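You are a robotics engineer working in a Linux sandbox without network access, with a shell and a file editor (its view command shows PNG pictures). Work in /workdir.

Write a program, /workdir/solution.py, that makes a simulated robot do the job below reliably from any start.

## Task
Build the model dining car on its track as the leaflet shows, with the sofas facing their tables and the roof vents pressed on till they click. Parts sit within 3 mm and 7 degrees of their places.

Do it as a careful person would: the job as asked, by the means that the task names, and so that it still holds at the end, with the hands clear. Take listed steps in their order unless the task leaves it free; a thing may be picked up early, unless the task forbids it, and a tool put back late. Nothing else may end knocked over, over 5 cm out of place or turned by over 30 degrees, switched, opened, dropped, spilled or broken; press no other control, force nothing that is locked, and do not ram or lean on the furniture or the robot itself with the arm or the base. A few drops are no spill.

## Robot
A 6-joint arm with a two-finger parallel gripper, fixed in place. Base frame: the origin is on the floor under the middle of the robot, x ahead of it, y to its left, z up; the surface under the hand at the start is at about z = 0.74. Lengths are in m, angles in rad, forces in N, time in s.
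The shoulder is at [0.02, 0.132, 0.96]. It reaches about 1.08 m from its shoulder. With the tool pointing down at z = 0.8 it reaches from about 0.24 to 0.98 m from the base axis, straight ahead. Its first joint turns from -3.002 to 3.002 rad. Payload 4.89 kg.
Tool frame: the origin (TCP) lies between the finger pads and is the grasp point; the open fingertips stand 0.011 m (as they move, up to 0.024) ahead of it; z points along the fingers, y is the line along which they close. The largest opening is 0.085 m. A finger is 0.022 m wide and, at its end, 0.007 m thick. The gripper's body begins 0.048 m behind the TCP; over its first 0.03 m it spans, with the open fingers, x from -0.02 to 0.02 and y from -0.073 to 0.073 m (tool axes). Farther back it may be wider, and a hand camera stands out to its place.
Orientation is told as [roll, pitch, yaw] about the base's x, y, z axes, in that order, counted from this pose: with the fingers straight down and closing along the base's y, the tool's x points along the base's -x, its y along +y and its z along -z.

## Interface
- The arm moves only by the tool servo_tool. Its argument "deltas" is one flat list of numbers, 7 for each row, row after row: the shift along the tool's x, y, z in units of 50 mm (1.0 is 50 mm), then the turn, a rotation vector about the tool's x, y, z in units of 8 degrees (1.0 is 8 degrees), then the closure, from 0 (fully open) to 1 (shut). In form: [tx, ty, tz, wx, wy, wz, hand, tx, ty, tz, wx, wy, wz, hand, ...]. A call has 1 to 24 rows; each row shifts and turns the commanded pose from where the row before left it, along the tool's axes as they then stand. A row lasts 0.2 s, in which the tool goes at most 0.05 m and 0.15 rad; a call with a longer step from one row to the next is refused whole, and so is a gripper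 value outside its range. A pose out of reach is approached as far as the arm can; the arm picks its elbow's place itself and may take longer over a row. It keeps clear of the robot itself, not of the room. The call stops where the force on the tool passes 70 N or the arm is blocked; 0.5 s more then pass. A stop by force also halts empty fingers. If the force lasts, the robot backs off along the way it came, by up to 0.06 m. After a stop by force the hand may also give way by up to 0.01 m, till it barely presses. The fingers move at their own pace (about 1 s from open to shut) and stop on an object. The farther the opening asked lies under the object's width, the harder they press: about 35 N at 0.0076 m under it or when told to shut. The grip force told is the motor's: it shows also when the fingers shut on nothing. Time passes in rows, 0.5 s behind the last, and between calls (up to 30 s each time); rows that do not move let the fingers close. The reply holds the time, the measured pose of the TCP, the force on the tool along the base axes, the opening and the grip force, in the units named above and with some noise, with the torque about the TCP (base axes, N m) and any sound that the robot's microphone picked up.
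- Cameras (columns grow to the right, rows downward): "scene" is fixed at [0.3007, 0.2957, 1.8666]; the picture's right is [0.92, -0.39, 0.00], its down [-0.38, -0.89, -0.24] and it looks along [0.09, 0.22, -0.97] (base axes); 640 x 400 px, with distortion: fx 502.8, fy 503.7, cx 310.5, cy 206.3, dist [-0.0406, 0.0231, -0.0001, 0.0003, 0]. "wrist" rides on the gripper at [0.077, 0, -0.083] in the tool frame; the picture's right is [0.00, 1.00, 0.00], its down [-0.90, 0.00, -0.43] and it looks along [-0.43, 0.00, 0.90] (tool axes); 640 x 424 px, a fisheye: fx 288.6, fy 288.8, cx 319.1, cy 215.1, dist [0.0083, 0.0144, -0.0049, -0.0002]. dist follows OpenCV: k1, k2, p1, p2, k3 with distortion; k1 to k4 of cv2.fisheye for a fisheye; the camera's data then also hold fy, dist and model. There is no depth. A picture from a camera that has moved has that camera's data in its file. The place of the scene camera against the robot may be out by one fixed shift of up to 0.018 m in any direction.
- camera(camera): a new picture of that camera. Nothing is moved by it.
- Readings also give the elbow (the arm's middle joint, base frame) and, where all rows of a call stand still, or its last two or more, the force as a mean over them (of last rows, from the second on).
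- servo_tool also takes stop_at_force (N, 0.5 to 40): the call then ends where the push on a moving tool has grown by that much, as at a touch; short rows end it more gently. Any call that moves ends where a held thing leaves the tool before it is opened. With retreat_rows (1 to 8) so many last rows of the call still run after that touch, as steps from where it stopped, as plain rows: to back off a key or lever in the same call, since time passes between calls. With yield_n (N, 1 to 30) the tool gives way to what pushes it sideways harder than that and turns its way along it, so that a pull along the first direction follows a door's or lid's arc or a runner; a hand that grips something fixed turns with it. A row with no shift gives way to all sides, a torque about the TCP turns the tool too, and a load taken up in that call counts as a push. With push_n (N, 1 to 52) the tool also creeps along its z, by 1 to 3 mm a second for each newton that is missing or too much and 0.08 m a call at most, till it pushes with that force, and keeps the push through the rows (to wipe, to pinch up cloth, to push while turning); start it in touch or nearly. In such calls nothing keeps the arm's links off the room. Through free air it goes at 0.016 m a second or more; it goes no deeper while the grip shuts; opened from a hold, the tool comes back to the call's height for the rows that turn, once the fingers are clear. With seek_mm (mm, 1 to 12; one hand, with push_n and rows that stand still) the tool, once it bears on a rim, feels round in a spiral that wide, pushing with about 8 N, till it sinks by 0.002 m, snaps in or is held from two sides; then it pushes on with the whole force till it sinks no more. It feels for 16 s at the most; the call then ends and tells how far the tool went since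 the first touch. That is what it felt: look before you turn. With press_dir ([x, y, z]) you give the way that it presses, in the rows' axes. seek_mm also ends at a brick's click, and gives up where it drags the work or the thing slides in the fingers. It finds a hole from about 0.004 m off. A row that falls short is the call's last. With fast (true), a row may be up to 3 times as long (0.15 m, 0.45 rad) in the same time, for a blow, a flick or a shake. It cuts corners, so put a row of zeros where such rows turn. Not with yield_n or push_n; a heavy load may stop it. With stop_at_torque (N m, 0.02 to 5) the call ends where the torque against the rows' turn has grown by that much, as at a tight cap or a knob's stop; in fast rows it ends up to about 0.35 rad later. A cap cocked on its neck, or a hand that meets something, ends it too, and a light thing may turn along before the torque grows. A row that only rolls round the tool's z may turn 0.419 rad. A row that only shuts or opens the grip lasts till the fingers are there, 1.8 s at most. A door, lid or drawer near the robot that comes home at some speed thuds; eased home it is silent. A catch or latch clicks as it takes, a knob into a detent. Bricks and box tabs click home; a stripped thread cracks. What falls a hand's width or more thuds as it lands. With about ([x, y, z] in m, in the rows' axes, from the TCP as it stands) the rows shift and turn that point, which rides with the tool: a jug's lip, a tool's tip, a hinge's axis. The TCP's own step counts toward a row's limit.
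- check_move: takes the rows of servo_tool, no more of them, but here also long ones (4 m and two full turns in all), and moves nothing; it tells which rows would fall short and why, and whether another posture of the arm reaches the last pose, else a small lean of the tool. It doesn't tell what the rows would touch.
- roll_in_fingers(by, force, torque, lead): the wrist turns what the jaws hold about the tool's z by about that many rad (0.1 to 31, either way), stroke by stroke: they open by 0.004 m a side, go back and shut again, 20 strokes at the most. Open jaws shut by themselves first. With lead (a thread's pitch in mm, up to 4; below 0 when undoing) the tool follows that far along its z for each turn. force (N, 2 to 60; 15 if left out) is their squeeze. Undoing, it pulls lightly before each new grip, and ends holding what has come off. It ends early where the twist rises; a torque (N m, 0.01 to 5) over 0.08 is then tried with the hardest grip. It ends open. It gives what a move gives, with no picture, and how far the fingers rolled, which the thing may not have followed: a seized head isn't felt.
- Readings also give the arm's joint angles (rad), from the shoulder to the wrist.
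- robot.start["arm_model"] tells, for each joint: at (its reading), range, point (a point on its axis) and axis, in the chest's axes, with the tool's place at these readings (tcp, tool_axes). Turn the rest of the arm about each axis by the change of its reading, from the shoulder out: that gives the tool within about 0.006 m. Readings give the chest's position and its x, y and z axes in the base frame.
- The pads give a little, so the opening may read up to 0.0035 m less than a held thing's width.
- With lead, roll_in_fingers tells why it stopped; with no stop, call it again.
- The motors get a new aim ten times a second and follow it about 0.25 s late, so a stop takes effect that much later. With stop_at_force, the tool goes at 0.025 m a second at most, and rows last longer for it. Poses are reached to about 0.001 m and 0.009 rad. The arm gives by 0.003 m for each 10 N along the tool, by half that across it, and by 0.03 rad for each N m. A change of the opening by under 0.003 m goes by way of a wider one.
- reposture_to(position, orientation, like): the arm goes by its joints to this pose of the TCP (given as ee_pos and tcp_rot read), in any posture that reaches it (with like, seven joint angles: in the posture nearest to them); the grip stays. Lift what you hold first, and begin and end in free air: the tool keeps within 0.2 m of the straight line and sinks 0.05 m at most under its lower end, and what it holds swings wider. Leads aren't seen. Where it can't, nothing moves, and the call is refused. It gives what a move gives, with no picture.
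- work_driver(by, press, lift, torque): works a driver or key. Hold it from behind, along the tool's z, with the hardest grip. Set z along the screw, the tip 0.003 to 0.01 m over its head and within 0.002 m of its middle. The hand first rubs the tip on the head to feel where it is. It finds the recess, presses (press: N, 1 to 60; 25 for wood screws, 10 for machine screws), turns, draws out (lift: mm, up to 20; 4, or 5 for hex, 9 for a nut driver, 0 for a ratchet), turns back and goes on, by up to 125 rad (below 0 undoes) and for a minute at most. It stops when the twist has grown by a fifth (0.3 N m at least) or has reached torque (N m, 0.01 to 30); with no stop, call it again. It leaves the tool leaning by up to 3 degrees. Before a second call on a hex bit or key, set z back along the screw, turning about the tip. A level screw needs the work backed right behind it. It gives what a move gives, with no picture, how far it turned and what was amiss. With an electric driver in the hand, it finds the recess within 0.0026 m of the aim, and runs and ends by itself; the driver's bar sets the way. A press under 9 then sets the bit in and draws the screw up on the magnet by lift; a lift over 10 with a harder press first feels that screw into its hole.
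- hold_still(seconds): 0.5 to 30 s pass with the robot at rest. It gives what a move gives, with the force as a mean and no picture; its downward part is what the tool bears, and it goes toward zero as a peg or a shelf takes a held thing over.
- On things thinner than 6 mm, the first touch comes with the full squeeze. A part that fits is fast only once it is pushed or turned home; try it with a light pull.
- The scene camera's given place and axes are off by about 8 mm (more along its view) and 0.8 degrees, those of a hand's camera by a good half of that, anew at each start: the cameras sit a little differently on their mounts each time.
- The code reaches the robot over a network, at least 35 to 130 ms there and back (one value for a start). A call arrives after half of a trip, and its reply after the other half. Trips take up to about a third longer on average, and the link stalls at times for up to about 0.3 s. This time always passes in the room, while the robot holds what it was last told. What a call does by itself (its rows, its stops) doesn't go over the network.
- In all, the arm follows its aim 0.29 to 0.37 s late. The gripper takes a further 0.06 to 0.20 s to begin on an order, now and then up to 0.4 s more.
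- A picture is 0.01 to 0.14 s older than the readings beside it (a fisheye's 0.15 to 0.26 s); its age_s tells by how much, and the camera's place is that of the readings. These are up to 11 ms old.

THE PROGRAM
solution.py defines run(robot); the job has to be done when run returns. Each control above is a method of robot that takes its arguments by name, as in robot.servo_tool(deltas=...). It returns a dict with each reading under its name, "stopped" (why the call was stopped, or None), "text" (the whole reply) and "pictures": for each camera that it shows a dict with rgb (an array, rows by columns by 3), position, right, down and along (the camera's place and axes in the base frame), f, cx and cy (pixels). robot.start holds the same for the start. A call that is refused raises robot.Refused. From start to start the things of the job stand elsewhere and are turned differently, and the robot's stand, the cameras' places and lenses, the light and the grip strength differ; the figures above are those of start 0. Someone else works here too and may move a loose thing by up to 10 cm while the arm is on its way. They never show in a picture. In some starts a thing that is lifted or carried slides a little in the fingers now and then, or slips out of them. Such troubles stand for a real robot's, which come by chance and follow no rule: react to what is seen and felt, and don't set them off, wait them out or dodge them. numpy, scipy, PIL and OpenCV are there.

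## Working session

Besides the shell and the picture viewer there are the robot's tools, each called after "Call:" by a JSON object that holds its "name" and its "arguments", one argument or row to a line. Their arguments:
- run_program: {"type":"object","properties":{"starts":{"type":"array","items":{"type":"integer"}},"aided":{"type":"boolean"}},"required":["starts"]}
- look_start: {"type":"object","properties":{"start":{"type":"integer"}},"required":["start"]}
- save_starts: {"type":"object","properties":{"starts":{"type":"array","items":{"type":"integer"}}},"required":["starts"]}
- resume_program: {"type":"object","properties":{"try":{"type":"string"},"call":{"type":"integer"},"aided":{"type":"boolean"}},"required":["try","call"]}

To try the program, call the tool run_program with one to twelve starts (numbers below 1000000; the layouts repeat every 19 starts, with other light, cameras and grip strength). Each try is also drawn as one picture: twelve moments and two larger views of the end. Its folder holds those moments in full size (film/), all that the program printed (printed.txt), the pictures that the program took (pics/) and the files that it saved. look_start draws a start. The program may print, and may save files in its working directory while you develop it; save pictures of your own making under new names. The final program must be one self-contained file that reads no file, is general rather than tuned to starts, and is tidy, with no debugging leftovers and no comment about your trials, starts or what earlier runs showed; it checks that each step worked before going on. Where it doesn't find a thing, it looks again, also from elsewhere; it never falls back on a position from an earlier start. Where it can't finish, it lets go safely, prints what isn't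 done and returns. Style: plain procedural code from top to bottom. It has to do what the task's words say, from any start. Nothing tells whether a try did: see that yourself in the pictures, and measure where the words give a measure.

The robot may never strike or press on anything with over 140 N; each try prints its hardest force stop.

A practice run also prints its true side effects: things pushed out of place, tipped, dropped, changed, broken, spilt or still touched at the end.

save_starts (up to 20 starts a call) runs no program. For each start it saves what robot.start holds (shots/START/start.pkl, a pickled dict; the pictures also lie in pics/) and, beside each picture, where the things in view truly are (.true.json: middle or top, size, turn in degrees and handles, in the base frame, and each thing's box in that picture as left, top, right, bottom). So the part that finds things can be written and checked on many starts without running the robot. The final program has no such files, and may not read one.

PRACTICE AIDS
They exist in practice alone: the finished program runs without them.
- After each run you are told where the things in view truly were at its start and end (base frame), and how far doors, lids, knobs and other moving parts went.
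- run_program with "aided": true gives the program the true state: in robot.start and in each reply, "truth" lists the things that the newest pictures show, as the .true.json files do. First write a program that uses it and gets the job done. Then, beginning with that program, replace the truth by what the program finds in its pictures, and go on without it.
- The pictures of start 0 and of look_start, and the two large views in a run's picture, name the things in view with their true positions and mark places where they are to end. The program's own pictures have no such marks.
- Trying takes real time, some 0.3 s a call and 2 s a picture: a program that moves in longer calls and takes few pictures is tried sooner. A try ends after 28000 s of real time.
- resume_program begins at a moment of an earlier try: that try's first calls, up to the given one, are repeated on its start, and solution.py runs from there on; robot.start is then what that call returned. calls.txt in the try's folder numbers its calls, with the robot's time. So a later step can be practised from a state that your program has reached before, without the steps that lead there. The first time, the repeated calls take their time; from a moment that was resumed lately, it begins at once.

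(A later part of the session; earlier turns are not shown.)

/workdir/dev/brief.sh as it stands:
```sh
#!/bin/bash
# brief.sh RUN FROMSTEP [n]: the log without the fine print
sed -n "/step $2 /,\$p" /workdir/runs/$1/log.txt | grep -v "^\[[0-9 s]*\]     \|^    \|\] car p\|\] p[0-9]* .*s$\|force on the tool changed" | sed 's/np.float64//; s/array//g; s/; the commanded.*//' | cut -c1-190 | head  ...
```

```bash
cd /workdir; cat dev/src/f_build.py dev/src/y_main.py dev/src/z_debug.py
```

```text
# ---------------------------------------------------------------- setting a part in its place

# The leaflet's steps: each part with its place on the track (x, y, height over the table, yaw).
STEPS = [
    ('bogie', (PIN_X, 0, 21, 0)), ('bogie', (-PIN_X, 0, 21, 0)),
    ('floor', (0, 0, 43, 0)),
    ('counter', (0, 0, 53, 0)), ('table', (72, 0, 53, 0)), ('table', (-72, 0, 53, 0)),
    ('sofa', (46, 0, 53, 0)), ('sofa', (98, 0, 53, np.pi)),
    ('sofa', (-46, 0, 53, np.pi)), ('sofa', (-98, 0, 53, 0)),
    ('end', (ROD_X, 0, 53, np.pi)), ('end', (-ROD_X, 0, 53, 0)),
    ('wall', (0, SLOT_Y, 53, 0)), ('wall', (0, -SLOT_Y, 53, 0)),
    ('roof', (0, 0, 103, 0)),
    ('vent', (ROD_X, 0, 118, 0)), ('vent', (-ROD_X, 0, 118, 0))]

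# The height over its seat at which a part first meets its guides, and how far out these are.
GUIDES = dict(bogie=(8, 15), floor=(8.5, 112), counter=(5.2, 15), table=(5.2, 15), sofa=(5.2, 15),
              end=(73.2, 15), wall=(50, 131), roof=(23.2, 137), vent=(8.2, 0))


def between(right, left, z):
    return at(*(right[:2] + left[:2]) / 2, z, heading(right - left))


def seat_of(cell, kind, place):
    """Where the part goes, reckoned from the parts that carry it as they were last seen."""
    x, y, z, yaw = place
    if kind == 'bogie':
        return cell['track']['pose'] @ at(*place)
    if kind == 'floor':
        return between(*(bogie['pose'][:3, 3] for bogie in things_of(cell, 'bogie', True)), cell['table'] + z)
    if kind == 'wall':
        right, left = (end['pose'] for end in things_of(cell, 'end', True))
        return between(apply(right, (SLOT_X, -y, 0)), apply(left, (SLOT_X, y, 0)), cell['table'] + z)
    return things_of(cell, 'floor', True)[0]['pose'] @ at(x, y, z - 43, yaw)


def in_seat(thing, seat):
    span = GUIDES[thing['kind']][1]
    return thing['pose'][2, 2] > 0.996 and any(
        max(offset(pose, seat, span)) < 2.3 for pose in twins_of(thing['kind'], thing['pose']))


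def measure_car(cell, picture):
    """Measure anew the parts of the car that carry others: they shift a little within their play."""
    for kind in ('bogie', 'floor', 'end'):
        for thing in things_of(cell, kind, True):
            if apart(thing['pose'], picture['tool']) < SHAPES[kind]['radius'] + 95:
                pose, quality = refit(cell, picture, thing)
                if quality > 0.6:
                    thing['pose'] = pose


def measure_ends(cell):
    """Look down on each end of the car, to see where the slots for the walls are."""
    for end in things_of(cell, 'end', True):
        if picture := look_from(cell, [end['pose'] @ tool_pose((0, 0, 115), yaw) for yaw in (np.pi, 0)]):
            measure_car(cell, picture)


def measure_in_hand(cell, picture):
    """See how the held part sits in the fingers; it may have slid down on the way."""
    held, tool = cell['held'], picture['tool']
    fits = []
    for slide in (0,) if held['kind'] == 'wall' else (0, 2, 4, 6, 9, 12):
        held['pose'] = tool @ at(z=slide) @ held['in hand']
        spread = (0.3, 0.2, 1, 0.001, 0.01, 0.002) if slide else (0.3, 0.2, 0.05, 0.001, 0.002, 0.002)
        held['pose'], quality = fit_edges(cell, [picture], held, spread, (3, 2, 1.5), tool)
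        fits.append((quality + 4 * colour_overlap(cell, picture, held) + 0.2 * (slide == 0), quality, held['pose']))
    _, quality, held['pose'] = max(fits, key=lambda fit: fit[0])
    if quality < 0.3:
        raise Mishap('it sits askew in the fingers')
    held['in hand'] = inverse(tool) @ held['pose']


def level_wall(cell, seat, top):
    """Bear the held wall on both ends, just inside their slots: that levels it and tells how low it hangs."""
    held = cell['held']
    inward = (things_of(cell, 'floor', True)[0]['pose'][:2, 3] - seat[:2, 3]) / 4
    move_to(cell, at(*inward, top + 10) @ seat @ inverse(held['in hand']), step=5)
    if move_up(cell, -18, step=1, stop_at_force=2.5):
        raise Mishap('it did not come to bear on the ends')
    held['in hand'] = inverse(cell['tool']) @ at(z=seat[2, 3] + top - held['pose'][2, 3]) @ held['pose']
    move_up(cell, 4)


def lower(cell, seat, entry):
    """Let the held part down by feel; returns how high over its seat it came to bear."""
    held, stops = cell['held'], 0
    follow(cell, [cell['aim']], rest=4)
    free, free_moment = cell['force'], cell['moment']
    height = held['pose'][2, 3] - seat[2, 3]
    while height > -4:
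        entering = height > entry - 4.5
        drop, step = (height + 5, 0.8) if height < 13 else (4, 1) if entering else (min(height - 9, 20), 3)
        stops += not move_up(cell, -drop, step, rest=5, stop_at_force=3)
        height, push = held['pose'][2, 3] - seat[2, 3], cell['force'] - free
        # A wall that catches at one end would only pivot in the fingers, under very little force.
        twist = abs((cell['moment'] - free_moment) @ seat[:3, 1])
        caught = held['kind'] == 'wall' and entering and 0.13 * push[2] + twist > 0.12
        if caught or stops > 2 or stops and (height < 0.8 or height > entry - 1.5):
            break
        if np.linalg.norm(push[:2]) > 1:
            move_to(cell, at(*0.2 * push[:2]) @ cell['aim'])
    return height


def clicked(cell):
    return 'snap' in cell['sounds'] or 'click' in cell['sounds']


def press_home(cell):
    """Press the held vent down on its rod till it clicks."""
    for force in (6, 12, 18):
        if not clicked(cell):
            follow(cell, [cell['aim']], rest=9, push_n=force)
            cell['aim'] = cell['tool']
    return clicked(cell)


def insert(cell, kind, place):
    """Carry the held part to its place and set it in, trying a little aside where it catches."""
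    held, (entry, span) = cell['held'], GUIDES[kind]
    travel(cell, at(z=entry + 12) @ seat_of(cell, kind, place) @ inverse(held['in hand']))
    for x, y in ((0, 0), (0, 0), (0.8, 0), (-0.8, 0), (0, 0.7), (0, -0.7), (1.5, 0), (-1.5, 0)):
        picture = photograph(cell)
        measure_in_hand(cell, picture)
        measure_car(cell, picture)
        seat = seat_of(cell, kind, place) @ at(x, y)
        if kind == 'wall':
            level_wall(cell, seat, entry)
        hover = at(z=entry + (2 if kind == 'wall' else 4)) @ seat @ inverse(held['in hand'])
        move_to(cell, hover, step=5)
        settle(cell, hover, 0.75 + span / 300, span)
        cell['sounds'] = ''
        height = lower(cell, seat, entry)
        if press_home(cell) if kind == 'vent' and height < entry - 2 else height < 3.3:
            return
        move_up(cell, entry + 13 - (held['pose'][2, 3] - seat[2, 3]), step=5)
    raise Mishap('it would not go in')


def sits_well(cell, thing, place):
    """Check in a picture that the part that has just been let go sits in its place."""
    picture = photograph(cell)
    measure_car(cell, picture)
    thing['pose'] = seat = seat_of(cell, thing['kind'], place)
    thing['pose'], quality = refit(cell, picture, thing)
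    return quality > 0.5 and colour_share(cell, picture, thing)[1] > 0.25 and in_seat(thing, seat)


def try_part(cell, kind, place):
    """One try at a step; returns the part once it is seen in its seat, or None if it was only laid down better."""
    if cell['held']:
        set_down(cell)
    if kind == 'wall':
        measure_ends(cell)
    seat = seat_of(cell, kind, place)
    thing = find_part(cell, kind, seat)
    if in_seat(thing, seat):
        return thing
    grip = choose_grip(cell, thing, seat)
    if not grip:
        drag_clear(cell, thing)
        return None
    pick_up(cell, thing, grip)
    draw_out(cell)
    if grip['rest'] is not None:
        set_down(cell)
        return None
    insert(cell, kind, place)
    let_go(cell)
    if kind == 'vent' or sits_well(cell, thing, place):
        return thing
    lose(cell, thing)
    raise Mishap('it does not seem to sit right')


def install(cell, kind, place):
    cell['failed grips'] = []
    for cell['tries'] in range(14):
        try:
            if thing := try_part(cell, kind, place):
                thing.update(pose=seat_of(cell, kind, place), placed=True)
                return
        except (Mishap, cell['robot'].Refused) as trouble:
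            print(f'The {kind}: {trouble}.')
    raise Unfinished(f'the {kind} could not be put in its place')


# ---------------------------------------------------------------- the job

def survey(cell):
    """Find the track, calibrate the camera on it, and find the parts."""
    cell['track'] = find_track(cell)
    calibrate(cell)
    cell['things'] = [cell['track']]
    search_table(cell, NEEDED)
    cell['table edges'] = ConvexHull(obstacle_points(cell)[1:, :2]).equations
    if not things_of(cell, 'rack'):
        raise Mishap('the rack with the walls was not found')
    stand = things_of(cell, 'rack')[0]
    stand = look_at(cell, stand) or stand
    cell['things'] += [dict(stand, kind='wall', pose=stand['pose'] @ at(0, RACK_Y * side, RACK_Z)) for side in BOTH]
    stand.update(kind='empty_rack', placed=True)


def prepare(cell):
    for _ in range(3):
        try:
            return survey(cell)
        except (Mishap, cell['robot'].Refused) as trouble:
            print(f'While looking round: {trouble}.')
    raise Unfinished('the table could not be surveyed')


def clear_away(cell):
    """Lay down what the hand still holds, and lift the hand clear."""
    for _ in range(2):
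        try:
            if cell['held']:
                set_down(cell)
            move_up(cell, max(cell['table'] + 260 - cell['tool'][2, 3], 0), step=25)
            return
        except (Mishap, cell['robot'].Refused) as trouble:
            print(f'While clearing away: {trouble}.')


def run(robot):
    cell = {'robot': robot, 'things': [], 'held': None, 'lost': None, 'closure': 0.0, 'sounds': '', 'table': 740.0,
            'table tone': np.array([-0.2, -0.35, 4.4]), 'camera fix': np.eye(4), 'reading offset': np.zeros(3)}
    note_reading(cell, robot.start)
    cell['mount'] = inverse(cell['tool']) @ given_pose(robot.start['pictures']['wrist'])
    done = 0
    try:
        prepare(cell)
        for kind, place in STEPS:
            install(cell, kind, place)
            done += 1
        print('The dining car is built.')
    except Unfinished as trouble:
        print(f'Not finished: {trouble}. Not in place:', ', '.join(kind for kind, _ in STEPS[done:]))
    clear_away(cell)



# ================= dev hooks (not in the final program)
import pickle as _pk, time as _tm, traceback as _tb
np.set_printoptions(precision=2, suppress=True, linewidth=220)
_D = dict(n=0, calls=0, t0=_tm.time(), truth=None, cell=None, clock=0, step=-1)
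_NAME = dict(floor='carriage floor', sofa='model sofa', table='model table', counter='model counter', end='carriage end', wall='window wall', roof='carriage roof', vent='roof vent')
def _xya(p): return np.array([p[0, 3], p[1, 3], p[2, 3], np.degrees(heading(p[:3, 0]))])
def _v6(p): return np.r_[p[:3, 3], turn_of(p) * 1000]
_F = open('log.txt', 'w')
def LOG(*a): print('[%d %.0fs]' % (_D['calls'], _D['clock']), *a, flush=True, file=_F)
def _state(cell): return {k: v for k, v in cell.items() if k != 'robot'}
def REPORT(cell):
    LOG('fix', _v6(cell['camera fix']), cell['reading offset'], cell['mount'][:3, 3], 'table %.2f' % cell['table'], 'real %.0f' % (_tm.time() - _D['t0']))
    for t in sorted(cell['things'], key=lambda t: t['kind']): print('   ', t['kind'], _xya(t['pose']), '%.2f' % t.get('score', 0), t['placed'], file=_F)
class _Robot:
    def __init__(s, r): s.r = r; s.start = r.start; s.Refused = r.Refused
    def __getattr__(s, n):
        f = getattr(s.r, n)
        def g(**k):
            try: q = f(**k)
            except s.Refused as e:
                LOG('REFUSED', e); _D['calls'] += 1; raise
            _D['calls'] += 1; _D['clock'] = q.get('clock', _D['clock'])
            if q.get('truth'): _D['truth'] = q['truth']
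            if n != 'camera':
                if q.get('stopped') and (_D.get('seat') is None or 'as was asked' not in q['stopped']): LOG('STOPPED', q['stopped'], q['wrist_force'])
                if q.get('heard'): LOG('SOUND', q.get('heard'))
            return q
        return g
_note = note_reading
def note_reading(cell, reply): _D['cell'] = cell; _note(cell, reply)
_prep = prepare_picture
def prepare_picture(cell, shot):
    _D['n'] += 1; s = dict(shot); s['rgb'] = cv2.imencode('.png', shot['rgb'])[1]
    _pk.dump(dict(shot=s, cell=_state(cell), truth=_D['truth'], calls=_D['calls']), open('p%03d.pkl' % _D['n'], 'wb'))
    return _prep(cell, shot)
_upd = update_things
def update_things(cell, picture):
    b = {id(t): t for t in cell['things']}; t0 = _tm.time(); _upd(cell, picture); a = {id(t): t for t in cell['things']}
    f = lambda t: '%s(%.0f,%.0f,%.0f|%.2f)' % (t['kind'], *_xya(t['pose'])[[0, 1, 3]], t.get('score', 0))
    LOG('p%03d' % _D['n'], _xya(cell['tool']).round(), '%.1fs' % (_tm.time() - t0), *['+' + f(t) for i, t in a.items() if i not in b], *['-' + f(t) for i, t in b.items() if i not in a])
_run = run
RESUME = None
DROPS = None
def run(robot):
    robot = _Robot(robot)
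    _D['rng'] = np.random.default_rng(int(robot.start['pictures']['wrist']['rgb'].sum()) if 'wrist' in (robot.start.get('pictures') or {}) else 1)
    _D['drops'] = list(DROPS(_D['rng'])) if DROPS else []
    if _D['drops']: LOG('test drops at steps', _D['drops'])
    try:
        if RESUME is None: return _run(robot)
        import base64, zlib
        d = _pk.loads(zlib.decompress(base64.b64decode(RESUME))); cell = d['cell']; cell['robot'] = robot; _D.update(cell=cell, calls=d['calls'], n=d['n'])
        try:
            for kind, place in STEPS[_done(cell):]: install(cell, kind, place)
            print('The dining car is built.')
        except Unfinished as e: print('Not finished', e)
        clear_away(cell)
    except Exception: LOG('CRASH', _tb.format_exc()); raise
    finally: REPORT(_D['cell'])
def _done(c): return sum(t['placed'] and t['kind'] in GUIDES for t in c['things'])
def _wrap(name, before=None, after=None):
    f = globals()[name]
    def g(cell, *a, **k):
        b = before(cell, *a) if before else None
        r = f(cell, *a, **k)
        if after: after(cell, r, b, *a)
        return r
    globals()[name] = g
def _near(t):
    return min([x for x in _D['truth'] or [] if x['name'] == _NAME.get(t['kind'], t['kind'])], key=lambda x: np.linalg.norm(np.array(x['centre']) * 1000 - t['pose'][:3, 3]), default=None)
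def _truth(t):
    x = _near(t)
    if not x: return ''
    k = SHAPES[t['kind']]['corners']; mid = apply(t['pose'], (k.min(0) + k.max(0)) / 2)
    return 'TRUE d %s yaw %s tilt %s' % ((np.array(x['centre']) * 1000 - mid).round(1), x['yaw'], x['tilt'])
def _tilt(p): return 'tilt %.0f' % np.degrees(np.arccos(np.clip(p[2, 2], -1, 1)))
def _bi(c, k, p):
    i = _D['step'] = _done(c); LOG('===== step', i, k, p, 'real %.0f' % (_tm.time() - _D['t0']))
    _pk.dump(dict(cell=_state(c), calls=_D['calls'], n=_D['n']), open('s%02d.pkl' % i, 'wb'))
_wrap('install', _bi)
_try = try_part
def try_part(cell, kind, place):
    _D['seat'] = None; _D['all'] = False; _D['tries'] = _D.get('tries', 0) + 1
    _pk.dump(dict(cell=_state(cell), calls=_D['calls'], n=_D['n']), open('t%02d.pkl' % _D['tries'], 'wb'))
    try: return _try(cell, kind, place)
    except Mishap as e: LOG('MISHAP', kind, e, '(next t%02d)' % (_D['tries'] + 1), 'tool', _xya(cell['tool']), 'line', [f.name for f in _tb.extract_tb(e.__traceback__)][2:]); raise
_wrap('prepare', None, lambda c, r, b: REPORT(c))
_wrap('find_part', None, lambda c, t, b, *a: LOG('found', t['kind'], _xya(t['pose']), _tilt(t['pose']), _truth(t)))
_wrap('locate', lambda c, *a: (_tm.time(), _D['n']), lambda c, t, b, k, p: LOG('LOCATE p%03d-%03d %.0fs' % (b[1] + 1, _D['n'], _tm.time() - b[0]), _xya(p), '->', (_xya(t['pose']), _tilt(t['pose']), t['score'], _truth(t)) if t else None))
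_wrap('best_grip', lambda c, *a: _tm.time(), lambda c, r, b, g: g and not (c['held'] and c['held']['kind'] == 'wall') and LOG('grip of %d' % len(g), '%.1fs' % (_tm.time() - b), None if r is None else ('SHIFT' if r['rest'] is not None else 'SCOOP' if len(r['way']) > 1 else 'fit', np.degrees(yaw_and_tilt(r['pose'] @ r['way'][0])).round().tolist(), r['width'], r['opening'], r['tool'][:3, 3], 'cost %.1f' % r['cost'], 'stretch %.0f' % stretch(r['pose'] @ r['way'][0]))))
_wrap('set_down', lambda c: c['held'], lambda c, r, t: LOG('set down', _xya(t['pose']), _tilt(t['pose']), 'track', apply(inverse(c['track']['pose']), t['pose'][:3, 3])))
_wrap('pick_up', None, lambda c, r, b, t, g: LOG('pick p%03d' % _D['n'], 'gap %.1f' % c['gap'], 'F', c['force'], _v6(t['in hand'] @ g['tool']), _truth(t)))
def _am(c, r, b, p):
    t = c['held']; d = _v6(t['in hand'] @ inverse(b))
    x = _near(t); k = SHAPES[t['kind']]['corners']; mid = apply(t['pose'], (k.min(0) + k.max(0)) / 2)
    LOG('in hand p%03d' % _D['n'], d, 'gap %.1f' % c['gap'], 'SLID' if abs(d[2]) > 1 else '', 'TRUE d %s tilt %s' % (p['tool'][:3, :3].T @ (np.array(x['centre']) * 1000 - mid), x['tilt']) if x else '')
_wrap('measure_in_hand', lambda c, p: c['held']['in hand'], _am)
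_wrap('measure_car', lambda c, p: [(t, t['pose']) for t in c['things']], lambda c, r, b, p: LOG('car p%03d' % _D['n'], *['%s %s' % (t['kind'], _v6(inverse(q) @ t['pose'])[[0, 1, 5]]) for t, q in b if t['pose'] is not q]))
def _bw(c, seat, top): _D['seat'] = seat; return c['held']['in hand']
def _aw(c, r, b, *a): _D['seat'] = None; LOG('level wall', _v6(c['held']['in hand'] @ inverse(b)))
_wrap('level_wall', _bw, _aw)
def _bl(c, seat, e): _D['seat'] = _D['last seat'] = seat; LOG('hover', _v6(inverse(seat) @ c['held']['pose']), _truth(c['held']))
def _al(c, r, b, *a): _D['seat'] = None; LOG('lower ->', '%.2f' % r)
_wrap('lower', _bl, _al)
_wrap('press_home', lambda c: _D.update(seat=_D['last seat']), lambda c, r, b: _al(c, r, b))
def _af(c, r, b, *a):
    s = _D.get('seat')
    if s is not None and c['held']: LOG('    ', _v6(inverse(s) @ c['held']['pose']), 'F', s[:3, :3].T @ c['force'], 'M', s[:3, :3].T @ c['moment'], '' if r else 'stop')
_wrap('follow', None, _af)
def _as(c, r, b, t, place):
    LOG('CHECK p%03d' % _D['n'], t['kind'], r, 'vs seat', _v6(inverse(seat_of(c, t['kind'], place)) @ t['pose'])[[0, 1, 5]], _truth(t))
_wrap('sits_well', None, _as)
_wrap('draw_out', lambda c: c['held']['pose'], lambda c, r, b: apart(b, c['held']['pose']) > 2 and LOG('DRAWN OUT', c['held']['pose'][:3, 3] - b[:3, 3]))
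_wrap('ways_out', None, lambda c, r, b, *a: LOG('way out', r[0]))
def _ad(c, r, b, t): _D['all'] = False; LOG('DRAGGED', t['kind'], _xya(t['pose']), '->', _xya(c['lost']), '%.0fs' % (_tm.time() - b))
_wrap('drag_clear', lambda c, t: _D.update(all=True) or _tm.time(), _ad)
_wrap('follow', None, lambda c, r, b, *a: _D.get('all') and LOG('  at', _xya(c['tool']), np.degrees(yaw_and_tilt(c['tool'])).round(), 'F', c['force'], 'gap %.1f' % c['gap'], r))
_wrap('pick_up', lambda c, t, g: _D.update(all=t['kind'] == 'wall' and t['pose'][2, 2] < 0.9), lambda c, *a: _D.update(all=False))
_insert = insert
def insert(cell, kind, place):
    if _D['step'] in _D['drops']:
        _D['drops'].remove(_D['step']); rows = int(_D['rng'].integers(5, 15))
        goal = at(z=GUIDES[kind][0] + 12) @ seat_of(cell, kind, place) @ inverse(cell['held']['in hand'])
        real = follow
        def partial(cell, poses, **k):
            globals()['follow'] = real
            real(cell, poses[:min(rows, len(poses) - 1)], rest=0)
            LOG('TEST DROP', kind, _xya(cell['held']['pose']), 'track', apply(inverse(cell['track']['pose']), cell['held']['pose'][:3, 3]))
            set_opening(cell, cell['gap'] + 12); set_opening(cell, 0); raise Mishap('test drop failed')
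        globals()['follow'] = partial
        travel(cell, goal)
    return _insert(cell, kind, place)
```

```bash
cd /workdir; cat dev/src/d_survey.py dev/src/d_tumbled.py
```

```text
# ---------------------------------------------------------------- keeping track of the things

LEVEL = (3, 3, 0, 0, 0, 0.1)
NEEDED = dict(floor=1, rack=1, roof=1, bogie=2, counter=1, table=2, sofa=4, end=2, vent=2)
STATIONS = [(0, -100), (0, 170), (-380, -40), (380, -40), (-330, 230), (330, 230)]


def things_of(cell, kind, placed=False):
    return [thing for thing in cell['things'] if thing['kind'] == kind and thing['placed'] == placed]


def apart(pose, other):
    return np.linalg.norm(pose[:2, 3] - other[:2, 3])


def stands_loose(cell, thing):
    return not thing['placed'] and thing['pose'][2, 2] > 0.9999 and abs(thing['pose'][2, 3] - cell['table']) < 0.5


def collide(thing, other):
    points = apply(thing['pose'], SHAPES[thing['kind']]['cloud'])
    return distance_to(SHAPES[other['kind']]['solids'], other['pose'], points) < (3 if other['kind'] == 'leaflet' else -3)


def refit(cell, picture, thing):
    """The pose of a thing that should be within a millimetre or so of its known one, and the fit's quality."""
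    return fit_edges(cell, [picture], thing, (0.5, 0.5, 0, 0, 0, 0.5 / SHAPES[thing['kind']]['radius']))


def silhouette(cell, picture, thing, colours=None, margin=0):
    """The pixels that the thing covers, or only its solids of these colours."""
    mask = np.zeros(picture['labels'].shape, np.uint8)
    for part in SHAPES[thing['kind']]['solids']:
        if colours is None or part['colour'] in colours:
            for corners in part['triangles'] if len(part['triangles']) <= 44 else [part['corners']]:
                border = np.linspace(corners, np.roll(corners, 1, axis=0), 6).reshape(-1, 3)
                pixels = project(cell, picture, apply(thing['pose'], border))
                cv2.fillConvexPoly(mask, cv2.convexHull(pixels.round().astype(np.int32)), 1)
    return cv2.dilate(mask, None, iterations=margin) > 0


def colour_overlap(cell, picture, thing):
    """How well the thing's silhouette and the patch of its colours there cover each other, from 0 to 1."""
    inside = silhouette(cell, picture, thing)
    around = (cv2.dilate(inside.astype(np.uint8), None, iterations=7) > 0) & ~inside
    own = np.isin(picture['labels'], SHAPES[thing['kind']]['colours'])
    return (own & inside).sum() / ((inside & (picture['labels'] != HIDDEN)).sum() + (own & around).sum() + 1)


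def labels_at(cell, picture, thing, points):
    """The colours that the picture shows at these points of the thing; HIDDEN where they are not in view."""
    pixels = project(cell, picture, points)[None].astype(np.float32)
    labels = cv2.remap(picture['labels'], pixels, None, cv2.INTER_NEAREST, borderValue=HIDDEN)[0]
    return np.where(unobstructed(cell, picture, thing, points), labels, HIDDEN)


def colour_share(cell, picture, thing):
    """The share of the thing that is in view, and the share of that which has its colours."""
    model = SHAPES[thing['kind']]
    labels = labels_at(cell, picture, thing, apply(thing['pose'], model['cloud'][::len(model['cloud']) // 150 + 1]))
    return (labels != HIDDEN).mean(), np.isin(labels, model['colours']).sum() / max((labels != HIDDEN).sum(), 1)


def identify(cell, picture, kind, x, y):
    """The thing of this kind that stands about there, if the picture shows one."""
    radius = SHAPES[kind]['radius']
    full_turn = dict(vent=0.1, sofa=2 * np.pi, end=2 * np.pi).get(kind, np.pi)
    poses = [at(x, y, cell['table'], yaw) for yaw in np.arange(0, full_turn, np.pi / 12)]
    matches = match_outline(cell, picture, kind, poses, 0.4 * radius + 4)
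    options = []
    for overlap, _, pose in matches[:3]:
        if overlap > max(0.4, 0.85 * matches[0][0]):
            poses = [pose @ at(yaw=turn) for turn in np.radians([-6, -3, 0, 3, 6])]
            for overlap, on_table, pose in match_outline(cell, picture, kind, poses, 4 + radius / 6)[:1]:
                thing = dict(kind=kind, pose=pose, placed=False)
                thing['pose'], quality = fit_edges(cell, [picture], thing, LEVEL, (4, 2.5, 1.5))
                thing['score'] = overlap + quality
                if overlap > 0.55 and on_table > 0.45 and quality > 0.3 and thing['score'] + on_table > 2.05:
                    options.append(thing)
    return max(options, key=lambda thing: thing['score'], default=None)


def detect(cell, picture, kind):
    """The things of this kind that the picture shows standing on the table, the surest first."""
    found = [identify(cell, picture, kind, x, y) for x, y in colour_blobs(cell, picture, kind)]
    return sorted(filter(None, found), key=lambda thing: -thing['score'])


def detect_leaflet(cell, picture):
    """The leaflet, which leans behind the track and faces it, if the picture shows it."""
    leaflet = dict(kind='leaflet', pose=cell['track']['pose'] @ at(y=260), placed=True)
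    for turns, reach in ((np.arange(-40, 41, 5), 150), (np.arange(-6, 7), 40), (np.arange(-2, 2.1, 0.5), 12)):
        poses = [leaflet['pose'] @ at(yaw=turn) for turn in np.radians(turns)]
        matches = match_outline(cell, picture, 'leaflet', poses, reach)
        if not matches:
            return []
        leaflet['score'], _, leaflet['pose'] = matches[0]
    leaflet['pose'], quality = fit_edges(cell, [picture], leaflet, LEVEL, (6, 4, 2.5))
    return [leaflet] if leaflet['score'] > 0.68 and quality > 0.5 else []


def update_things(cell, picture):
    """Check the loose things that are in view, and add those that are new or were moved."""
    if not things_of(cell, 'leaflet', True):
        cell['things'] += detect_leaflet(cell, picture)
    eye = camera_pose(cell, picture)
    unexplained, doubtful = dict(picture, labels=picture['labels'].copy()), []
    for thing in cell['things']:
        in_view, coloured = colour_share(cell, picture, thing)
        if in_view > 0.5 and stands_loose(cell, thing):
            pose, quality = fit_edges(cell, [picture], thing, LEVEL, (4, 2.5, 1.5))
            if quality < 0.4 or coloured < 0.5:
                doubtful.append((thing, coloured))
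                continue
            if apart(eye, pose) < eye[2, 3] - cell['table']:
                thing['pose'] = pose
        if in_view:
            unexplained['labels'][silhouette(cell, picture, thing, margin=1)] = HIDDEN
    for thing, _ in doubtful:
        forget(cell, thing)
    for kind, count in NEEDED.items():
        if len(things_of(cell, kind, True)) == count or count == 1 and things_of(cell, kind):
            continue
        for thing in detect(cell, unexplained, kind)[:count]:
            surplus = sum(other['kind'] == kind for other in cell['things']) >= count
            if thing['score'] > 1.45 * surplus and not any(collide(thing, other) for other in cell['things']):
                cell['things'].append(thing)
    for thing, coloured in doubtful:
        replaced = any(other['kind'] == thing['kind'] and apart(other['pose'], thing['pose'])
                       < SHAPES[thing['kind']]['radius'] for other in cell['things'])
        if coloured > 0.35 and not replaced:
            cell['things'].append(thing)


def overview(cell, point, turn=0.0):
    """Look down from high over the point, or from as near to it as the arm gets."""
    distance = np.hypot(*point[:2])
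    views = [tool_pose((*point[:2] * np.clip(distance, 400, limit) / distance, cell['table'] + 305),
                       heading(point) + turn) for limit in (800, 700)]
    return look_from(cell, views)


def find_track(cell):
    """Go over the middle of the table and look for the track; its y axis points away from the robot."""
    picture = prepare_picture(cell, cell['robot'].start['pictures']['wrist'])
    for turn in (0, 0, 1.2, -1.2, 2.2, -2.2):
        low = cell['tool'][:2, 3] - 700
        green = np.argwhere(plan_view(cell, picture, low, low + 1400, cell['table'], 10) == GREEN)
        middle = low + 10 * np.median(green, axis=0)[::-1] if len(green) > 100 else cell['tool'][:2, 3]
        picture = overview(cell, middle, turn) or picture
        for track in detect(cell, picture, 'track')[:1]:
            if track['pose'][:2, 1] @ track['pose'][:2, 3] < 0:
                track['pose'] = track['pose'] @ at(yaw=np.pi)
            return dict(track, placed=True)
    raise Unfinished('the track was not found')


def search_table(cell, wanted):
    """Look the table over, and again from other sides, till so many of each kind are known."""
    for turn, shift in ((0, 0), (1.3, 60), (-1.3, -60)):
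        for x, y in STATIONS:
            if things_of(cell, 'leaflet', True) and all(len(things_of(cell, kind)) >= wanted[kind] for kind in wanted):
                return
            if picture := overview(cell, apply(cell['track']['pose'], (x + shift, y + shift, 0)), turn):
                update_things(cell, picture)


def sight_track(cell, picture):
    """The track's edges in a picture of the camera that is not yet calibrated, if they can be told."""
    for z in (0, 6, -6, 11, -11):
        poses = [cell['track']['pose'] @ at(z=z, yaw=yaw) for yaw in np.radians([-2, -1, 0, 1, 2])]
        for _, _, pose in match_outline(cell, picture, 'track', poses, 25)[:1]:
            pose, quality = fit_edges(cell, [picture], dict(cell['track'], pose=pose),
                                      (5, 5, 8, 0.02, 0.02, 0.05), (6, 4, 3, 2, 1.5))
            if quality > 0.65:
                return find_edges(cell, picture, cell['track'], pose, 1.5)
    return None


def calibrate(cell):
    """Find how the hand camera sits on its mount, and the table's height, from views of the track."""
    track, pictures, tools = cell['track'], [], []
    for x, turn, tilt in ((0, 0, 0), (0, 0, 0.3), (0, 0, -0.5), (100, 1.4, 0), (-90, 2.6, 0),
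                          (-100, -1.4, 0), (90, -2.6, 0)):
        point = apply(track['pose'], (x, 0, 20))
        if picture := look_from(cell, views_of(point, 105, [neutral_yaw(point) + turn], [tilt])):
            pictures.append(picture)
            tools.append(cell['tool'])
    edge_sets = [edges for picture in pictures if (edges := sight_track(cell, picture))]
    if len(edge_sets) < 3:
        raise Mishap('the hand camera could not be calibrated on the track')
    spread = (20, 20, 20, 0, 0, 0.1, 10, 10, 10, 0.03, 0.03, 0.03)
    for scale in (10, 2, 0.5):
        track['pose'], _, _ = adjust_pose(cell, edge_sets, track['pose'], track['pose'], spread, np.zeros(12), scale)
    track['pose'], quality = fit_edges(cell, pictures, track, spread, (3, 2, 1.5))
    if quality < 0.6:
        raise Mishap('the views of the track do not agree')
    cell['table'] = track['pose'][2, 3]
    # The camera's given places also stand a little aside of the readings, the same way everywhere.
    gaps = np.concatenate([picture['given'][:3, 3] - tool[:3, 3] for picture, tool in zip(pictures, tools)])
    terms = np.vstack([np.c_[tool[:3, :3], np.eye(3)[:, :2]] for tool in tools])
    solution = np.linalg.lstsq(terms, gaps, rcond=None)[0]
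    turns = [(inverse(tool) @ picture['given'])[:3, :3] for picture, tool in zip(pictures, tools)]
    cell['mount'] = rigid(solution[:3], Rotation.from_matrix(turns).mean().as_rotvec())
    cell['reading offset'] = cell['reading offset'] + np.append(solution[3:], 0)


# ---------------------------------------------------------------- finding a part that has fallen

def main_colours(kind):
    """What a part's main body may look like: a white one is grey in the shade."""
    return [WHITE, GREY] if WHITE in SHAPES[kind]['main'] else SHAPES[kind]['main']


def stray_view(cell, picture, kind):
    """The picture with its shadows weakened, and with known things of the kind's main colour HIDDEN."""
    image, labels = picture['image'], picture['labels'].copy()
    colours = [WHITE, GREY, DARK] if WHITE in SHAPES[kind]['main'] else SHAPES[kind]['main']
    for thing in cell['things']:
        if colour_share(cell, picture, thing)[0]:
            alike = None if thing['kind'] == 'leaflet' else colours
            labels[silhouette(cell, picture, thing, alike, margin=3)] = HIDDEN
    grey = image.mean(2, keepdims=True)
    return dict(picture, labels=labels, image=150 * (image - grey) / (grey + 13) + image / 2)


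def stray_patches(cell, view, kind, point):
    """The patches of the kind's main colour, as their points on the level plane through the point, nearest first."""
    model = SHAPES[kind]
    span = 1.2 * (camera_pose(cell, view)[2, 3] - point[2]) + model['radius']
    step = span / 350
    mask = np.isin(plan_view(cell, view, point - span, point + span, point[2], step), main_colours(kind)).astype(np.uint8)
    speck, join = (np.ones((2 * int(size / step) + 3,) * 2) for size in (model['radius'] / 100, model['radius'] / 2.5))
    mask = cv2.morphologyEx(mask, cv2.MORPH_OPEN, speck)
    count, patches = cv2.connectedComponents(cv2.morphologyEx(mask, cv2.MORPH_CLOSE, join[:21, :21]))
    patches = [point[:2] - span + np.argwhere(patches == i)[:, ::-1] * step for i in range(1, count)]
    sides = np.sort(np.ptp(model['corners'], axis=0))
    patches = [patch for patch in patches if len(patch) * step ** 2 > 0.25 * sides[0] * sides[2]
               and np.ptp(patch, axis=0).max() < 3.5 * sides[2]]
    return sorted(patches, key=lambda patch: np.linalg.norm(patch.mean(0) - point[:2]))


def grazing_planes(eye, patch, z):
    """Planes through the eye that touch the patch from all sides, as normals and offsets."""
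    angles = np.arange(16) * np.pi / 8
    directions = np.c_[np.cos(angles), np.sin(angles)]
    normals = np.c_[directions * (eye[2] - z), ((patch - eye[:2]) @ directions.T).max(0)]
    normals /= np.linalg.norm(normals, axis=1, keepdims=True)
    return np.c_[normals, normals @ eye]


def likely_poses(cell, views, kind, spot):
    """Some quite different poses in which the part covers the stray patch at the spot, and little else."""
    model = SHAPES[kind]
    planes = [grazing_planes(camera_pose(cell, view)[:3, 3], patch, spot[2])
              for view in views for patch in stray_patches(cell, view, kind, spot)[:1]]
    if len(planes) < 2:
        return []
    normals, offsets = np.vstack(planes)[:, :3], np.vstack(planes)[:, 3]
    body = np.vstack([part['corners'] for part in model['solids'] if part['colour'] in model['main']])
    corners = body[ConvexHull(body).vertices]
    middle, half = (body.max(0) + body.min(0)) / 2, np.ptp(body, axis=0) / 2
    outline = corners[np.unique((corners @ Rotation.random(40, random_state=0).apply((1, 0, 0)).T).argmax(0))]
    outline = np.vstack([outline * (share, 1, 1) for share in ((1, 0.6, 0.2) if half[0] > 50 else (1,))]) - middle
    costs = [sum(cv2.distanceTransform(off.astype(np.uint8), cv2.DIST_L2, 3).clip(0, 25) / 2 for off in (
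        ~np.isin(view['labels'], [HIDDEN, *main_colours(kind)]), view['labels'] == GREEN)) for view in views]

    def misfit(turns, shifts):
        points = shifts[:, None] + outline @ turns.inv().as_matrix()
        total = (offsets - (points @ normals.T).max(1)).clip(0).mean(1)
        total += (cell['table'] - points[..., 2].min(1)).clip(0) / 2
        for view, cost in zip(views, costs):
            pixels = project(cell, view, points.reshape(-1, 3)).reshape(len(points), -1, 2).astype(np.float32)
            total += cv2.remap(cost, pixels, None, cv2.INTER_LINEAR).mean(1) / len(views)
        return total

    turns, poses = Rotation.random(3000, random_state=0), []
    shifts = (offsets - (outline @ turns.inv().as_matrix() @ normals.T).max(1)) @ np.linalg.pinv(normals).T
    errors, random = misfit(turns, shifts), np.random.default_rng(0)
    for _ in range(12):
        turn, shift = turns[errors.argmin()], shifts[errors.argmin()]
        errors[(turns * turn.inv()).magnitude() < 0.7] = np.inf
        spread = np.diag([*np.full(3, model['radius'] / 8), 0.2, 0.2, 0.2]) ** 2
        for _ in range(25):
            nudges = random.multivariate_normal(np.zeros(6), spread, 150)
            best = nudges[misfit(turn * Rotation.from_rotvec(nudges[:, 3:]), shift + nudges[:, :3]).argsort()[:15]]
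            turn, shift = turn * Rotation.from_rotvec(best.mean(0)[3:]), shift + best.mean(0)[:3]
            spread = 0.25 * spread + 0.75 * best.T @ best / len(best)
        poses.append(rigid(shift, turn.as_rotvec()) @ at(*-middle))
    return poses


def turned_over(kind, pose):
    """The part about the same middle, turned by quarter turns; a long one by half turns."""
    corners = np.vstack([part['corners'] for part in SHAPES[kind]['solids'] if part['colour'] in SHAPES[kind]['main']])
    middle = (corners.min(0) + corners.max(0)) / 2
    turns = Rotation.create_group('O' if SHAPES[kind]['radius'] < 35 else 'D2').as_rotvec()
    return [pose @ rigid(middle, turn) @ at(*-middle) for turn in turns]


def laid_flat(cell, kind, pose):
    """The pose nearest to this one in which the part rests on one of its sides on the table."""
    corners, axis = SHAPES[kind]['corners'], abs(pose[2, :3]).argmax()
    turn = Rotation.align_vectors([(0, 0, np.sign(pose[2, axis]))], [pose[:3, axis]])[0]
    middle = apply(pose, corners.mean(0))
    flat = rigid(middle, turn.as_rotvec()) @ at(*-middle) @ pose
    return at(z=cell['table'] - (flat[2, 3] if flat[2, 2] > 0.9 else apply(flat, corners)[:, 2].min())) @ flat


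def colour_match(cell, view, thing):
    """The share of the thing in view that shows its main colour just where its shape has that."""
    model = SHAPES[thing['kind']]
    points = model['cloud'][len(model['corners']):]
    points = points[::len(points) // 300 + 1]
    eye = apply(inverse(thing['pose']), camera_pose(cell, view)[:3, 3])
    labels = labels_at(cell, view, thing, apply(thing['pose'], points))
    expected = cast(model['solids'], eye, points - eye)[1]
    agree = np.isin(expected, model['main']) == np.isin(labels, main_colours(thing['kind']))
    return agree[labels != HIDDEN].sum() / ((labels != HIDDEN).sum() + 1)


def judged(cell, views, kind, pose, spread, bonus=1.0):
    """The part as it fits the views near this pose, with a score that is low if they don't bear it out."""
    thing = dict(kind=kind, pose=pose, placed=False)
    for reaches in ((6, 4), (3, 2, 1.5)):
        thing['pose'], quality = fit_edges(cell, views, thing, spread, reaches)
    overlap, match = (np.mean([measure(cell, view, thing) for view in views])
                      for measure in (colour_overlap, colour_match))
    sunk = cell['table'] - apply(thing['pose'], SHAPES[kind]['corners'])[:, 2].min()
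    on_its_head = kind == 'wall' and thing['pose'][2, 2] < -0.9
    weight = bonus - 0.12 * on_its_head if quality > 0.45 and overlap > 0.33 and sunk < 4 else 0.5
    return dict(thing, pose=at(z=max(sunk, 0)) @ thing['pose'], score=weight * (quality + (overlap + match) / 2))


def best_fit(cell, views, kind, last_pose, poses):
    """The part in the pose, near one of these, that the views bear out best.

    It counts as a little likelier that it lies as it last did, or flat on the table.
    """
    turn = 3 / SHAPES[kind]['radius']
    free, level = (3, 3, 3, 0.1, 0.1, turn), (3, 3, 0, 0, 0, turn)
    options = [judged(cell, views, kind, last_pose, free, 1.05), *(judged(cell, views, kind, pose, free) for pose in poses)]
    for option in sorted(options, key=lambda thing: -thing['score'])[:1 if turn > 0.05 else 3]:
        options += [judged(cell, views, kind, pose, free) for pose in turned_over(kind, option['pose'])]
    for option in sorted(options, key=lambda thing: -thing['score'])[:8]:
        options.append(judged(cell, views, kind, laid_flat(cell, kind, option['pose']), level, 1.1))
    return max(options, key=lambda thing: thing['score'])


def nearest_of(cell, kind, pose, within=20):
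    near = [thing for thing in things_of(cell, kind) if apart(thing['pose'], pose) < within]
    return min(near, key=lambda thing: apart(thing['pose'], pose), default=None)


def locate(cell, kind, last_pose):
    """Look from three sides for a part that may lie any way up near this pose, and add it to the things."""
    point = np.append(last_pose[:2, 3], cell['table'] + 20)
    picture = overview(cell, point)
    patches = stray_patches(cell, stray_view(cell, picture, kind), kind, point)[:3] if picture else []
    finds = [(dict(score=0), [])]
    for spot in [*(np.append(patch.mean(0), point[2]) for patch in patches), point]:
        yaws = neutral_yaw(spot) + 0.4 * np.sin(2 * cell['tries']) + np.array([0, 0.4, -0.4])
        pictures = [look_from(cell, views_of(spot, 125 + 0.7 * SHAPES[kind]['radius'], yaws + turn, (0.15, 0.5, -0.5)))
                    for turn in (-2.1, 0, 2.1)]
        if pictures := list(filter(None, pictures)):
            views = [stray_view(cell, picture, kind) for picture in pictures]
            finds.append((best_fit(cell, views, kind, last_pose, likely_poses(cell, views, kind, spot)), pictures))
            if finds[-1][0]['score'] > 1.3:
                break
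    thing, pictures = max(finds, key=lambda find: find[0]['score'])
    if thing['score'] < 1:
        return None
    if kind == 'vent':
        thing['pose'] = thing['pose'] @ at(yaw=heading(thing['pose'][2]))
    cell['things'].append(thing)
    for picture in pictures:
        update_things(cell, picture)
    return nearest_of(cell, kind, thing['pose'])
```

```bash
cd /workdir; ls runs | tail -14; dev/brief.sh 025_start43 15 90; cat runs/025_start43/printed.txt | tail -20
```

```text
024_start36
024_start37
025_start39
025_start40
025_start41
025_start42
025_start43
025_start44
025_start45
025_start46
025_start47
025_start48
025_start54
025_start57
[577 1389s] ===== step 15 vent (137.5, 0, 118, 0) real 1856
[581 1397s] found vent [578.71 414.37 740.08   2.64] tilt 0 TRUE d [-0.7  0.6 -0.5] yaw -1.0 tilt 0
[581 1397s] grip of 24 0.0s ('fit', [33.0, 0.0], 17, 28, ([ 0.  ,  0.  , 26.72]), 'cost 0.1', 'stretch 552')
[590 1412s] pick p119 gap 16.4 F [0.   0.03 0.21] [ 0.1  0.   0.7 -0.  -0.   0. ] TRUE d [-0.4  0.6  0.5] yaw 0.0 tilt 0
[593 1419s] in hand p120 [-0.25  0.06 -0.   -0.03 -0.27  0.  ] gap 16.4  TRUE d [-0.53  0.03 -0.53] tilt 1
[596 1424s] hover [ 0.13  0.27 11.7  -2.03  2.27  0.52] TRUE d [-0.2  0.9 -0.2] yaw 102.0 tilt 0
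[598 1430s] SOUND snap
[598 1430s] lower -> 0.50
[598 1430s] lower -> 1.00
[600 1434s] ===== step 16 vent (-137.5, 0, 118, 0) real 1904
[604 1441s] found vent [591.81 622.51 740.08   0.28] tilt 0 TRUE d [-2.8 -1.5 -0.5] yaw -35.0 tilt 0
[604 1441s] grip of 24 0.1s ('fit', [30.0, -0.0], 17, 28, ([ 0.  ,  0.  , 26.72]), 'cost 0.2', 'stretch 709')
[613 1455s] pick p122 gap 17.1 F [-0.06 -0.12  0.41] [-0.   0.   0.2  0.  -3.   0. ] TRUE d [-4.9 -1.8  0.5] yaw -35.0 tilt 0
[614 1458s] TEST DROP vent [471.63 627.74 797.18  -0.63] track [-11.62 112.73  57.1 ]
[616 1460s] MISHAP vent it slipped out of the fingers (next t25) tool [471.76 627.43 824.2  179.37] line ['insert', 'travel', 'partial', 'set_opening', 'g', 'g', 'follow', 'note_reading', 'n
[628 1486s] LOCATE p123-126 34s [471.87 627.48 797.28  -0.63] -> (([445.58, 643.03, 745.48, -27.81]), 'tilt 2', (1.800865235578415), 'TRUE d [-0.4  0.9 -5.9] yaw 167.0 tilt 180')
[628 1486s] found vent [445.58 643.03 745.48 -27.81] tilt 2 TRUE d [-0.4  0.9 -5.9] yaw 167.0 tilt 180
[628 1486s] grip of 24 0.1s ('fit', [-238.0, -1.0], 17, 28, ([ 0.  ,  0.  , 26.72]), 'cost 1.3', 'stretch 640')
[634 1507s] pick p127 gap 16.8 F [-0.07 -0.03  0.47] [ 0.14  0.   -0.7   0.   -0.9   0.  ] TRUE d [-0.5  1.4 -4.9] yaw 167.0 tilt 179
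[637 1517s] in hand p128 [-0.03  0.03  0.   -0.01 -0.05  0.  ] gap 16.8  TRUE d [-0.58  0.62  5.31] tilt 179
[642 1524s] hover [ 0.15  0.72 13.29  2.   -3.95 -5.31] TRUE d [ 0.4  0.4 -5.8] yaw -1.0 tilt 178
[644 1527s] lower -> 13.09
[646 1529s] in hand p129 [-0.22  0.06 -0.   -0.03 -0.22  0.  ] gap 16.8  TRUE d [0.61 0.43 4.8 ] tilt 179
[651 1536s] hover [-0.3  -0.43 13.    0.03  3.84  4.94] TRUE d [-0.  -0.2 -5.5] yaw 0.0 tilt 179
[653 1540s] lower -> 13.10
[655 1541s] in hand p130 [-0.04  0.08  0.   -0.03 -0.04 -0.  ] gap 16.8  TRUE d [ 0.5  -0.2   5.04] tilt 179
[657 1545s] hover [-0.19  0.7  12.9   2.06 -4.21 -3.57] TRUE d [-0.6 -0.4 -5.4] yaw -1.0 tilt 179
[659 1548s] lower -> 13.00
[661 1550s] in hand p131 [ 0.    0.03  0.   -0.01 -0.   -0.  ] gap 16.8  TRUE d [ 0.45 -0.    4.82] tilt 179
[666 1557s] hover [ 0.05  0.33 12.8  -4.9  -6.23  4.9 ] TRUE d [-0.3 -0.  -5.3] yaw 0.0 tilt 179
[668 1560s] lower -> 12.89
[670 1562s] in hand p132 [ 0.    0.03  0.   -0.01 -0.   -0.01] gap 16.8  TRUE d [0.38 0.25 4.76] tilt 179
[675 1569s] hover [ 0.05 -0.05 12.99  2.1  -5.21  4.62] TRUE d [ 0.1  0.4 -4.5] yaw 0.0 tilt 179
[677 1572s] lower -> 12.99
[679 1574s] in hand p133 [-0.02 -0.    0.    0.01 -0.02 -0.01] gap 16.8  TRUE d [ 0.64 -0.02  5.04] tilt 179
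[682 1579s] hover [-0.4   0.2  12.89  3.09  4.76 -3.68] TRUE d [-0.  -0.3 -5.4] yaw -1.0 tilt 180
[684 1582s] lower -> 12.89
[686 1584s] in hand p134 [ 0.    0.02  0.    0.   -0.   -0.01] gap 16.8  TRUE d [ 0.84 -0.42  4.97] tilt 180
[691 1591s] hover [-0.23  0.45 12.89  2.08  1.76 -0.23] TRUE d [-0.6  0.3 -5.4] yaw -1.0 tilt 180
[693 1594s] lower -> 12.99
[695 1596s] in hand p135 [ 0.    0.01  0.    0.   -0.   -0.01] gap 16.8  TRUE d [ 0.16 -0.43  4.78] tilt 180
[698 1601s] hover [ 0.37  0.39 12.79  0.08  0.76 -0.11] TRUE d [ 0.1 -0.5 -5.3] yaw -1.0 tilt 180
[700 1604s] lower -> 12.89
[701 1605s] MISHAP vent it would not go in (next t26) tool [302.76 636.73 906.2  135.02] line ['insert', 'insert']
[705 1617s] set down [215.47 554.08 745.17 -45.03] tilt 0 track [-140.61 -120.53    5.09]
[717 1646s] LOCATE p136-139 37s [215.47 554.08 745.17 -45.03] -> (([215.65, 552.76, 745.64, -58.66]), 'tilt 1', (1.765421730006084), 'TRUE d [-0.6  1.1 -6.1] yaw -1.0 tilt 180')
[717 1646s] found vent [215.65 552.76 745.64 -58.66] tilt 1 TRUE d [-0.6  1.1 -6.1] yaw -1.0 tilt 180
[717 1646s] grip of 24 0.1s ('fit', [61.0, -1.0], 17, 28, ([ 0.  ,  0.  , 26.72]), 'cost 0.0', 'stretch 466')
[724 1668s] pick p140 gap 15.6 F [-0.04 -0.07 -0.26] [ 0.42  0.   -0.96  0.   -0.48  0.  ] TRUE d [ 0.1  1.3 -5.1] yaw -5.0 tilt 179
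[727 1676s] in hand p141 [-0.03  0.04  0.   -0.02 -0.03  0.  ] gap 15.6  TRUE d [0.42 0.48 5.73] tilt 178
[732 1684s] hover [-0.16  0.54 13.45  2.02  0.48 -5.14] TRUE d [ 0.6 -0.8 -6. ] yaw -112.0 tilt 178
[734 1687s] lower -> 13.45
[736 1688s] in hand p142 [-0.07  0.02  0.   -0.01 -0.07  0.  ] gap 15.6  TRUE d [0.32 0.53 5.52] tilt 179
[741 1696s] hover [-0.02 -0.13 13.16 -4.97  4.42 -3.32] TRUE d [ 0.1 -0.3 -5.7] yaw -112.0 tilt 179
[743 1699s] lower -> 13.26
[745 1701s] in hand p143 [-0.16  0.02 -0.   -0.01 -0.16  0.  ] gap 15.6  TRUE d [0.34 0.12 5.07] tilt 179
[750 1708s] hover [-0.47  0.56 13.26  0.03 -2.75  2.12] TRUE d [ 0.2 -0.6 -5.8] yaw -112.0 tilt 179
[752 1712s] lower -> 13.16
[754 1713s] in hand p144 [-0.09  0.06 -0.   -0.03 -0.09  0.  ] gap 15.6  TRUE d [1.   0.07 5.72] tilt 179
[759 1721s] hover [ 0.21  0.58 13.06  0.06  1.17  1.62] TRUE d [-0.3  0.1 -5.6] yaw -112.0 tilt 179
[761 1724s] lower -> 13.16
[763 1725s] in hand p145 [-0.01  0.02  0.   -0.01 -0.02  0.  ] gap 15.6  TRUE d [ 0.14 -0.18  5.  ] tilt 179
[764 1728s] hover [-0.41 -0.04 12.86 -1.93  1.15  2.3 ] TRUE d [-0.7  0.  -5.4] yaw -112.0 tilt 179
[766 1731s] lower -> 12.96
[768 1732s] in hand p146 [ 0.   -0.01  0.    0.01 -0.   -0.  ] gap 15.6  TRUE d [0.79 0.49 4.91] tilt 179
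[769 1734s] hover [-0.09  0.05 12.76  5.07  1.14 -5.35] TRUE d [ 0.1  0.4 -5.3] yaw -112.0 tilt 179
[771 1738s] lower -> 12.86
[773 1739s] in hand p147 [-0.01  0.01  0.   -0.   -0.01  0.  ] gap 15.6  TRUE d [1.12 0.16 5.59] tilt 179
[778 1747s] hover [ 0.61 -0.18 12.86  5.07  2.13 -2.76] TRUE d [-0.9 -0.5 -5.4] yaw -112.0 tilt 179
[780 1750s] lower -> 12.86
[782 1752s] in hand p148 [ 0.01  0.01  0.   -0.    0.01  0.  ] gap 15.6  TRUE d [0.5  0.43 4.76] tilt 179
[787 1759s] hover [-0.35 -0.32 12.85 -1.93  1.15 -3.05] TRUE d [ 0.  -0.1 -5.4] yaw -112.0 tilt 179
[789 1762s] lower -> 12.95
[790 1764s] MISHAP vent it would not go in (next t27) tool [301.46 635.43 904.8  134.91] line ['insert', 'insert']
[795 1777s] set down [216.34 554.39 745.04 -44.81] tilt 0 track [-140.21 -119.69    4.96]
[805 1802s] LOCATE p149-152 28s [216.34 554.39 745.04 -44.81] -> (([216.52, 553.17, 745.37, -12.58]), 'tilt 2', (1.813033372282967), 'TRUE d [-0.2  0.8 -5.8] yaw -112.0 tilt 180')
[805 1802s] found vent [216.52 553.17 745.37 -12.58] tilt 2 TRUE d [-0.2  0.8 -5.8] yaw -112.0 tilt 180
[805 1802s] grip of 24 0.0s ('fit', [47.0, 1.0], 17, 28, ([ 0.  ,  0.  , 26.72]), 'cost 0.2', 'stretch 462')
[813 1825s] pick p153 gap 15.2 F [-0.15  0.02  0.3 ] [ 0.55  0.   -0.28  0.    0.01  0.  ] TRUE d [-0.1  0.5 -4.8] yaw -111.0 tilt 179
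[816 1832s] in hand p154 [ 0.11  0.09  0.   -0.05  0.1   0.  ] gap 15.2  TRUE d [0.19 0.46 5.29] tilt 178
[821 1840s] hover [ 0.34  0.12 13.08  2.05  0.11 -0.26] TRUE d [ 0.3  0.2 -5.6] yaw 157.0 tilt 178
[823 1843s] lower -> 13.28
[825 1844s] in hand p155 [-0.    0.06  0.   -0.03  0.    0.  ] gap 15.2  TRUE d [0.66 0.67 5.07] tilt 178
[830 1852s] hover [ 0.28 -0.6  13.17 -1.92 -1.89  2.14] TRUE d [-0.3  0.6 -5.7] yaw 157.0 tilt 179
[832 1855s] lower -> 13.27
[834 1856s] in hand p156 [-0.03  0.01  0.   -0.   -0.03 -0.  ] gap 15.2  TRUE d [0.14 0.04 5.39] tilt 179
[839 1864s] hover [-0.18  0.11 13.08  9.08 -1.91 -0.22] TRUE d [ 0.1  0.4 -5.6] yaw 157.0 tilt 179
[841 1867s] lower -> 13.18
[843 1869s] in hand p157 [-0.01  0.01  0.   -0.   -0.01 -0.  ] gap 15.2  TRUE d [ 0.34 -0.17  5.71] tilt 179
[848 1876s] hover [-0.48  0.38 13.28  2.08  0.07  1.76] TRUE d [-0.6 -0.3 -5.8] yaw 157.0 tilt 179
The floor: it slipped out of the fingers.
The table: it slipped out of the fingers.
The wall: it slipped out of the fingers.
The vent: it slipped out of the fingers.
The vent: it would not go in.
The vent: it would not go in.
The vent: it would not go in.
The vent: it would not go in.
The vent: it would not go in.
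The vent: it would not go in.
The vent: it would not go in.
The vent: it would not go in.
The vent: it would not go in.
The vent: it would not go in.
The vent: it would not go in.
The vent: it would not go in.
The vent: it would not go in.
Not finished: the vent could not be put in its place. Not in place: vent
```

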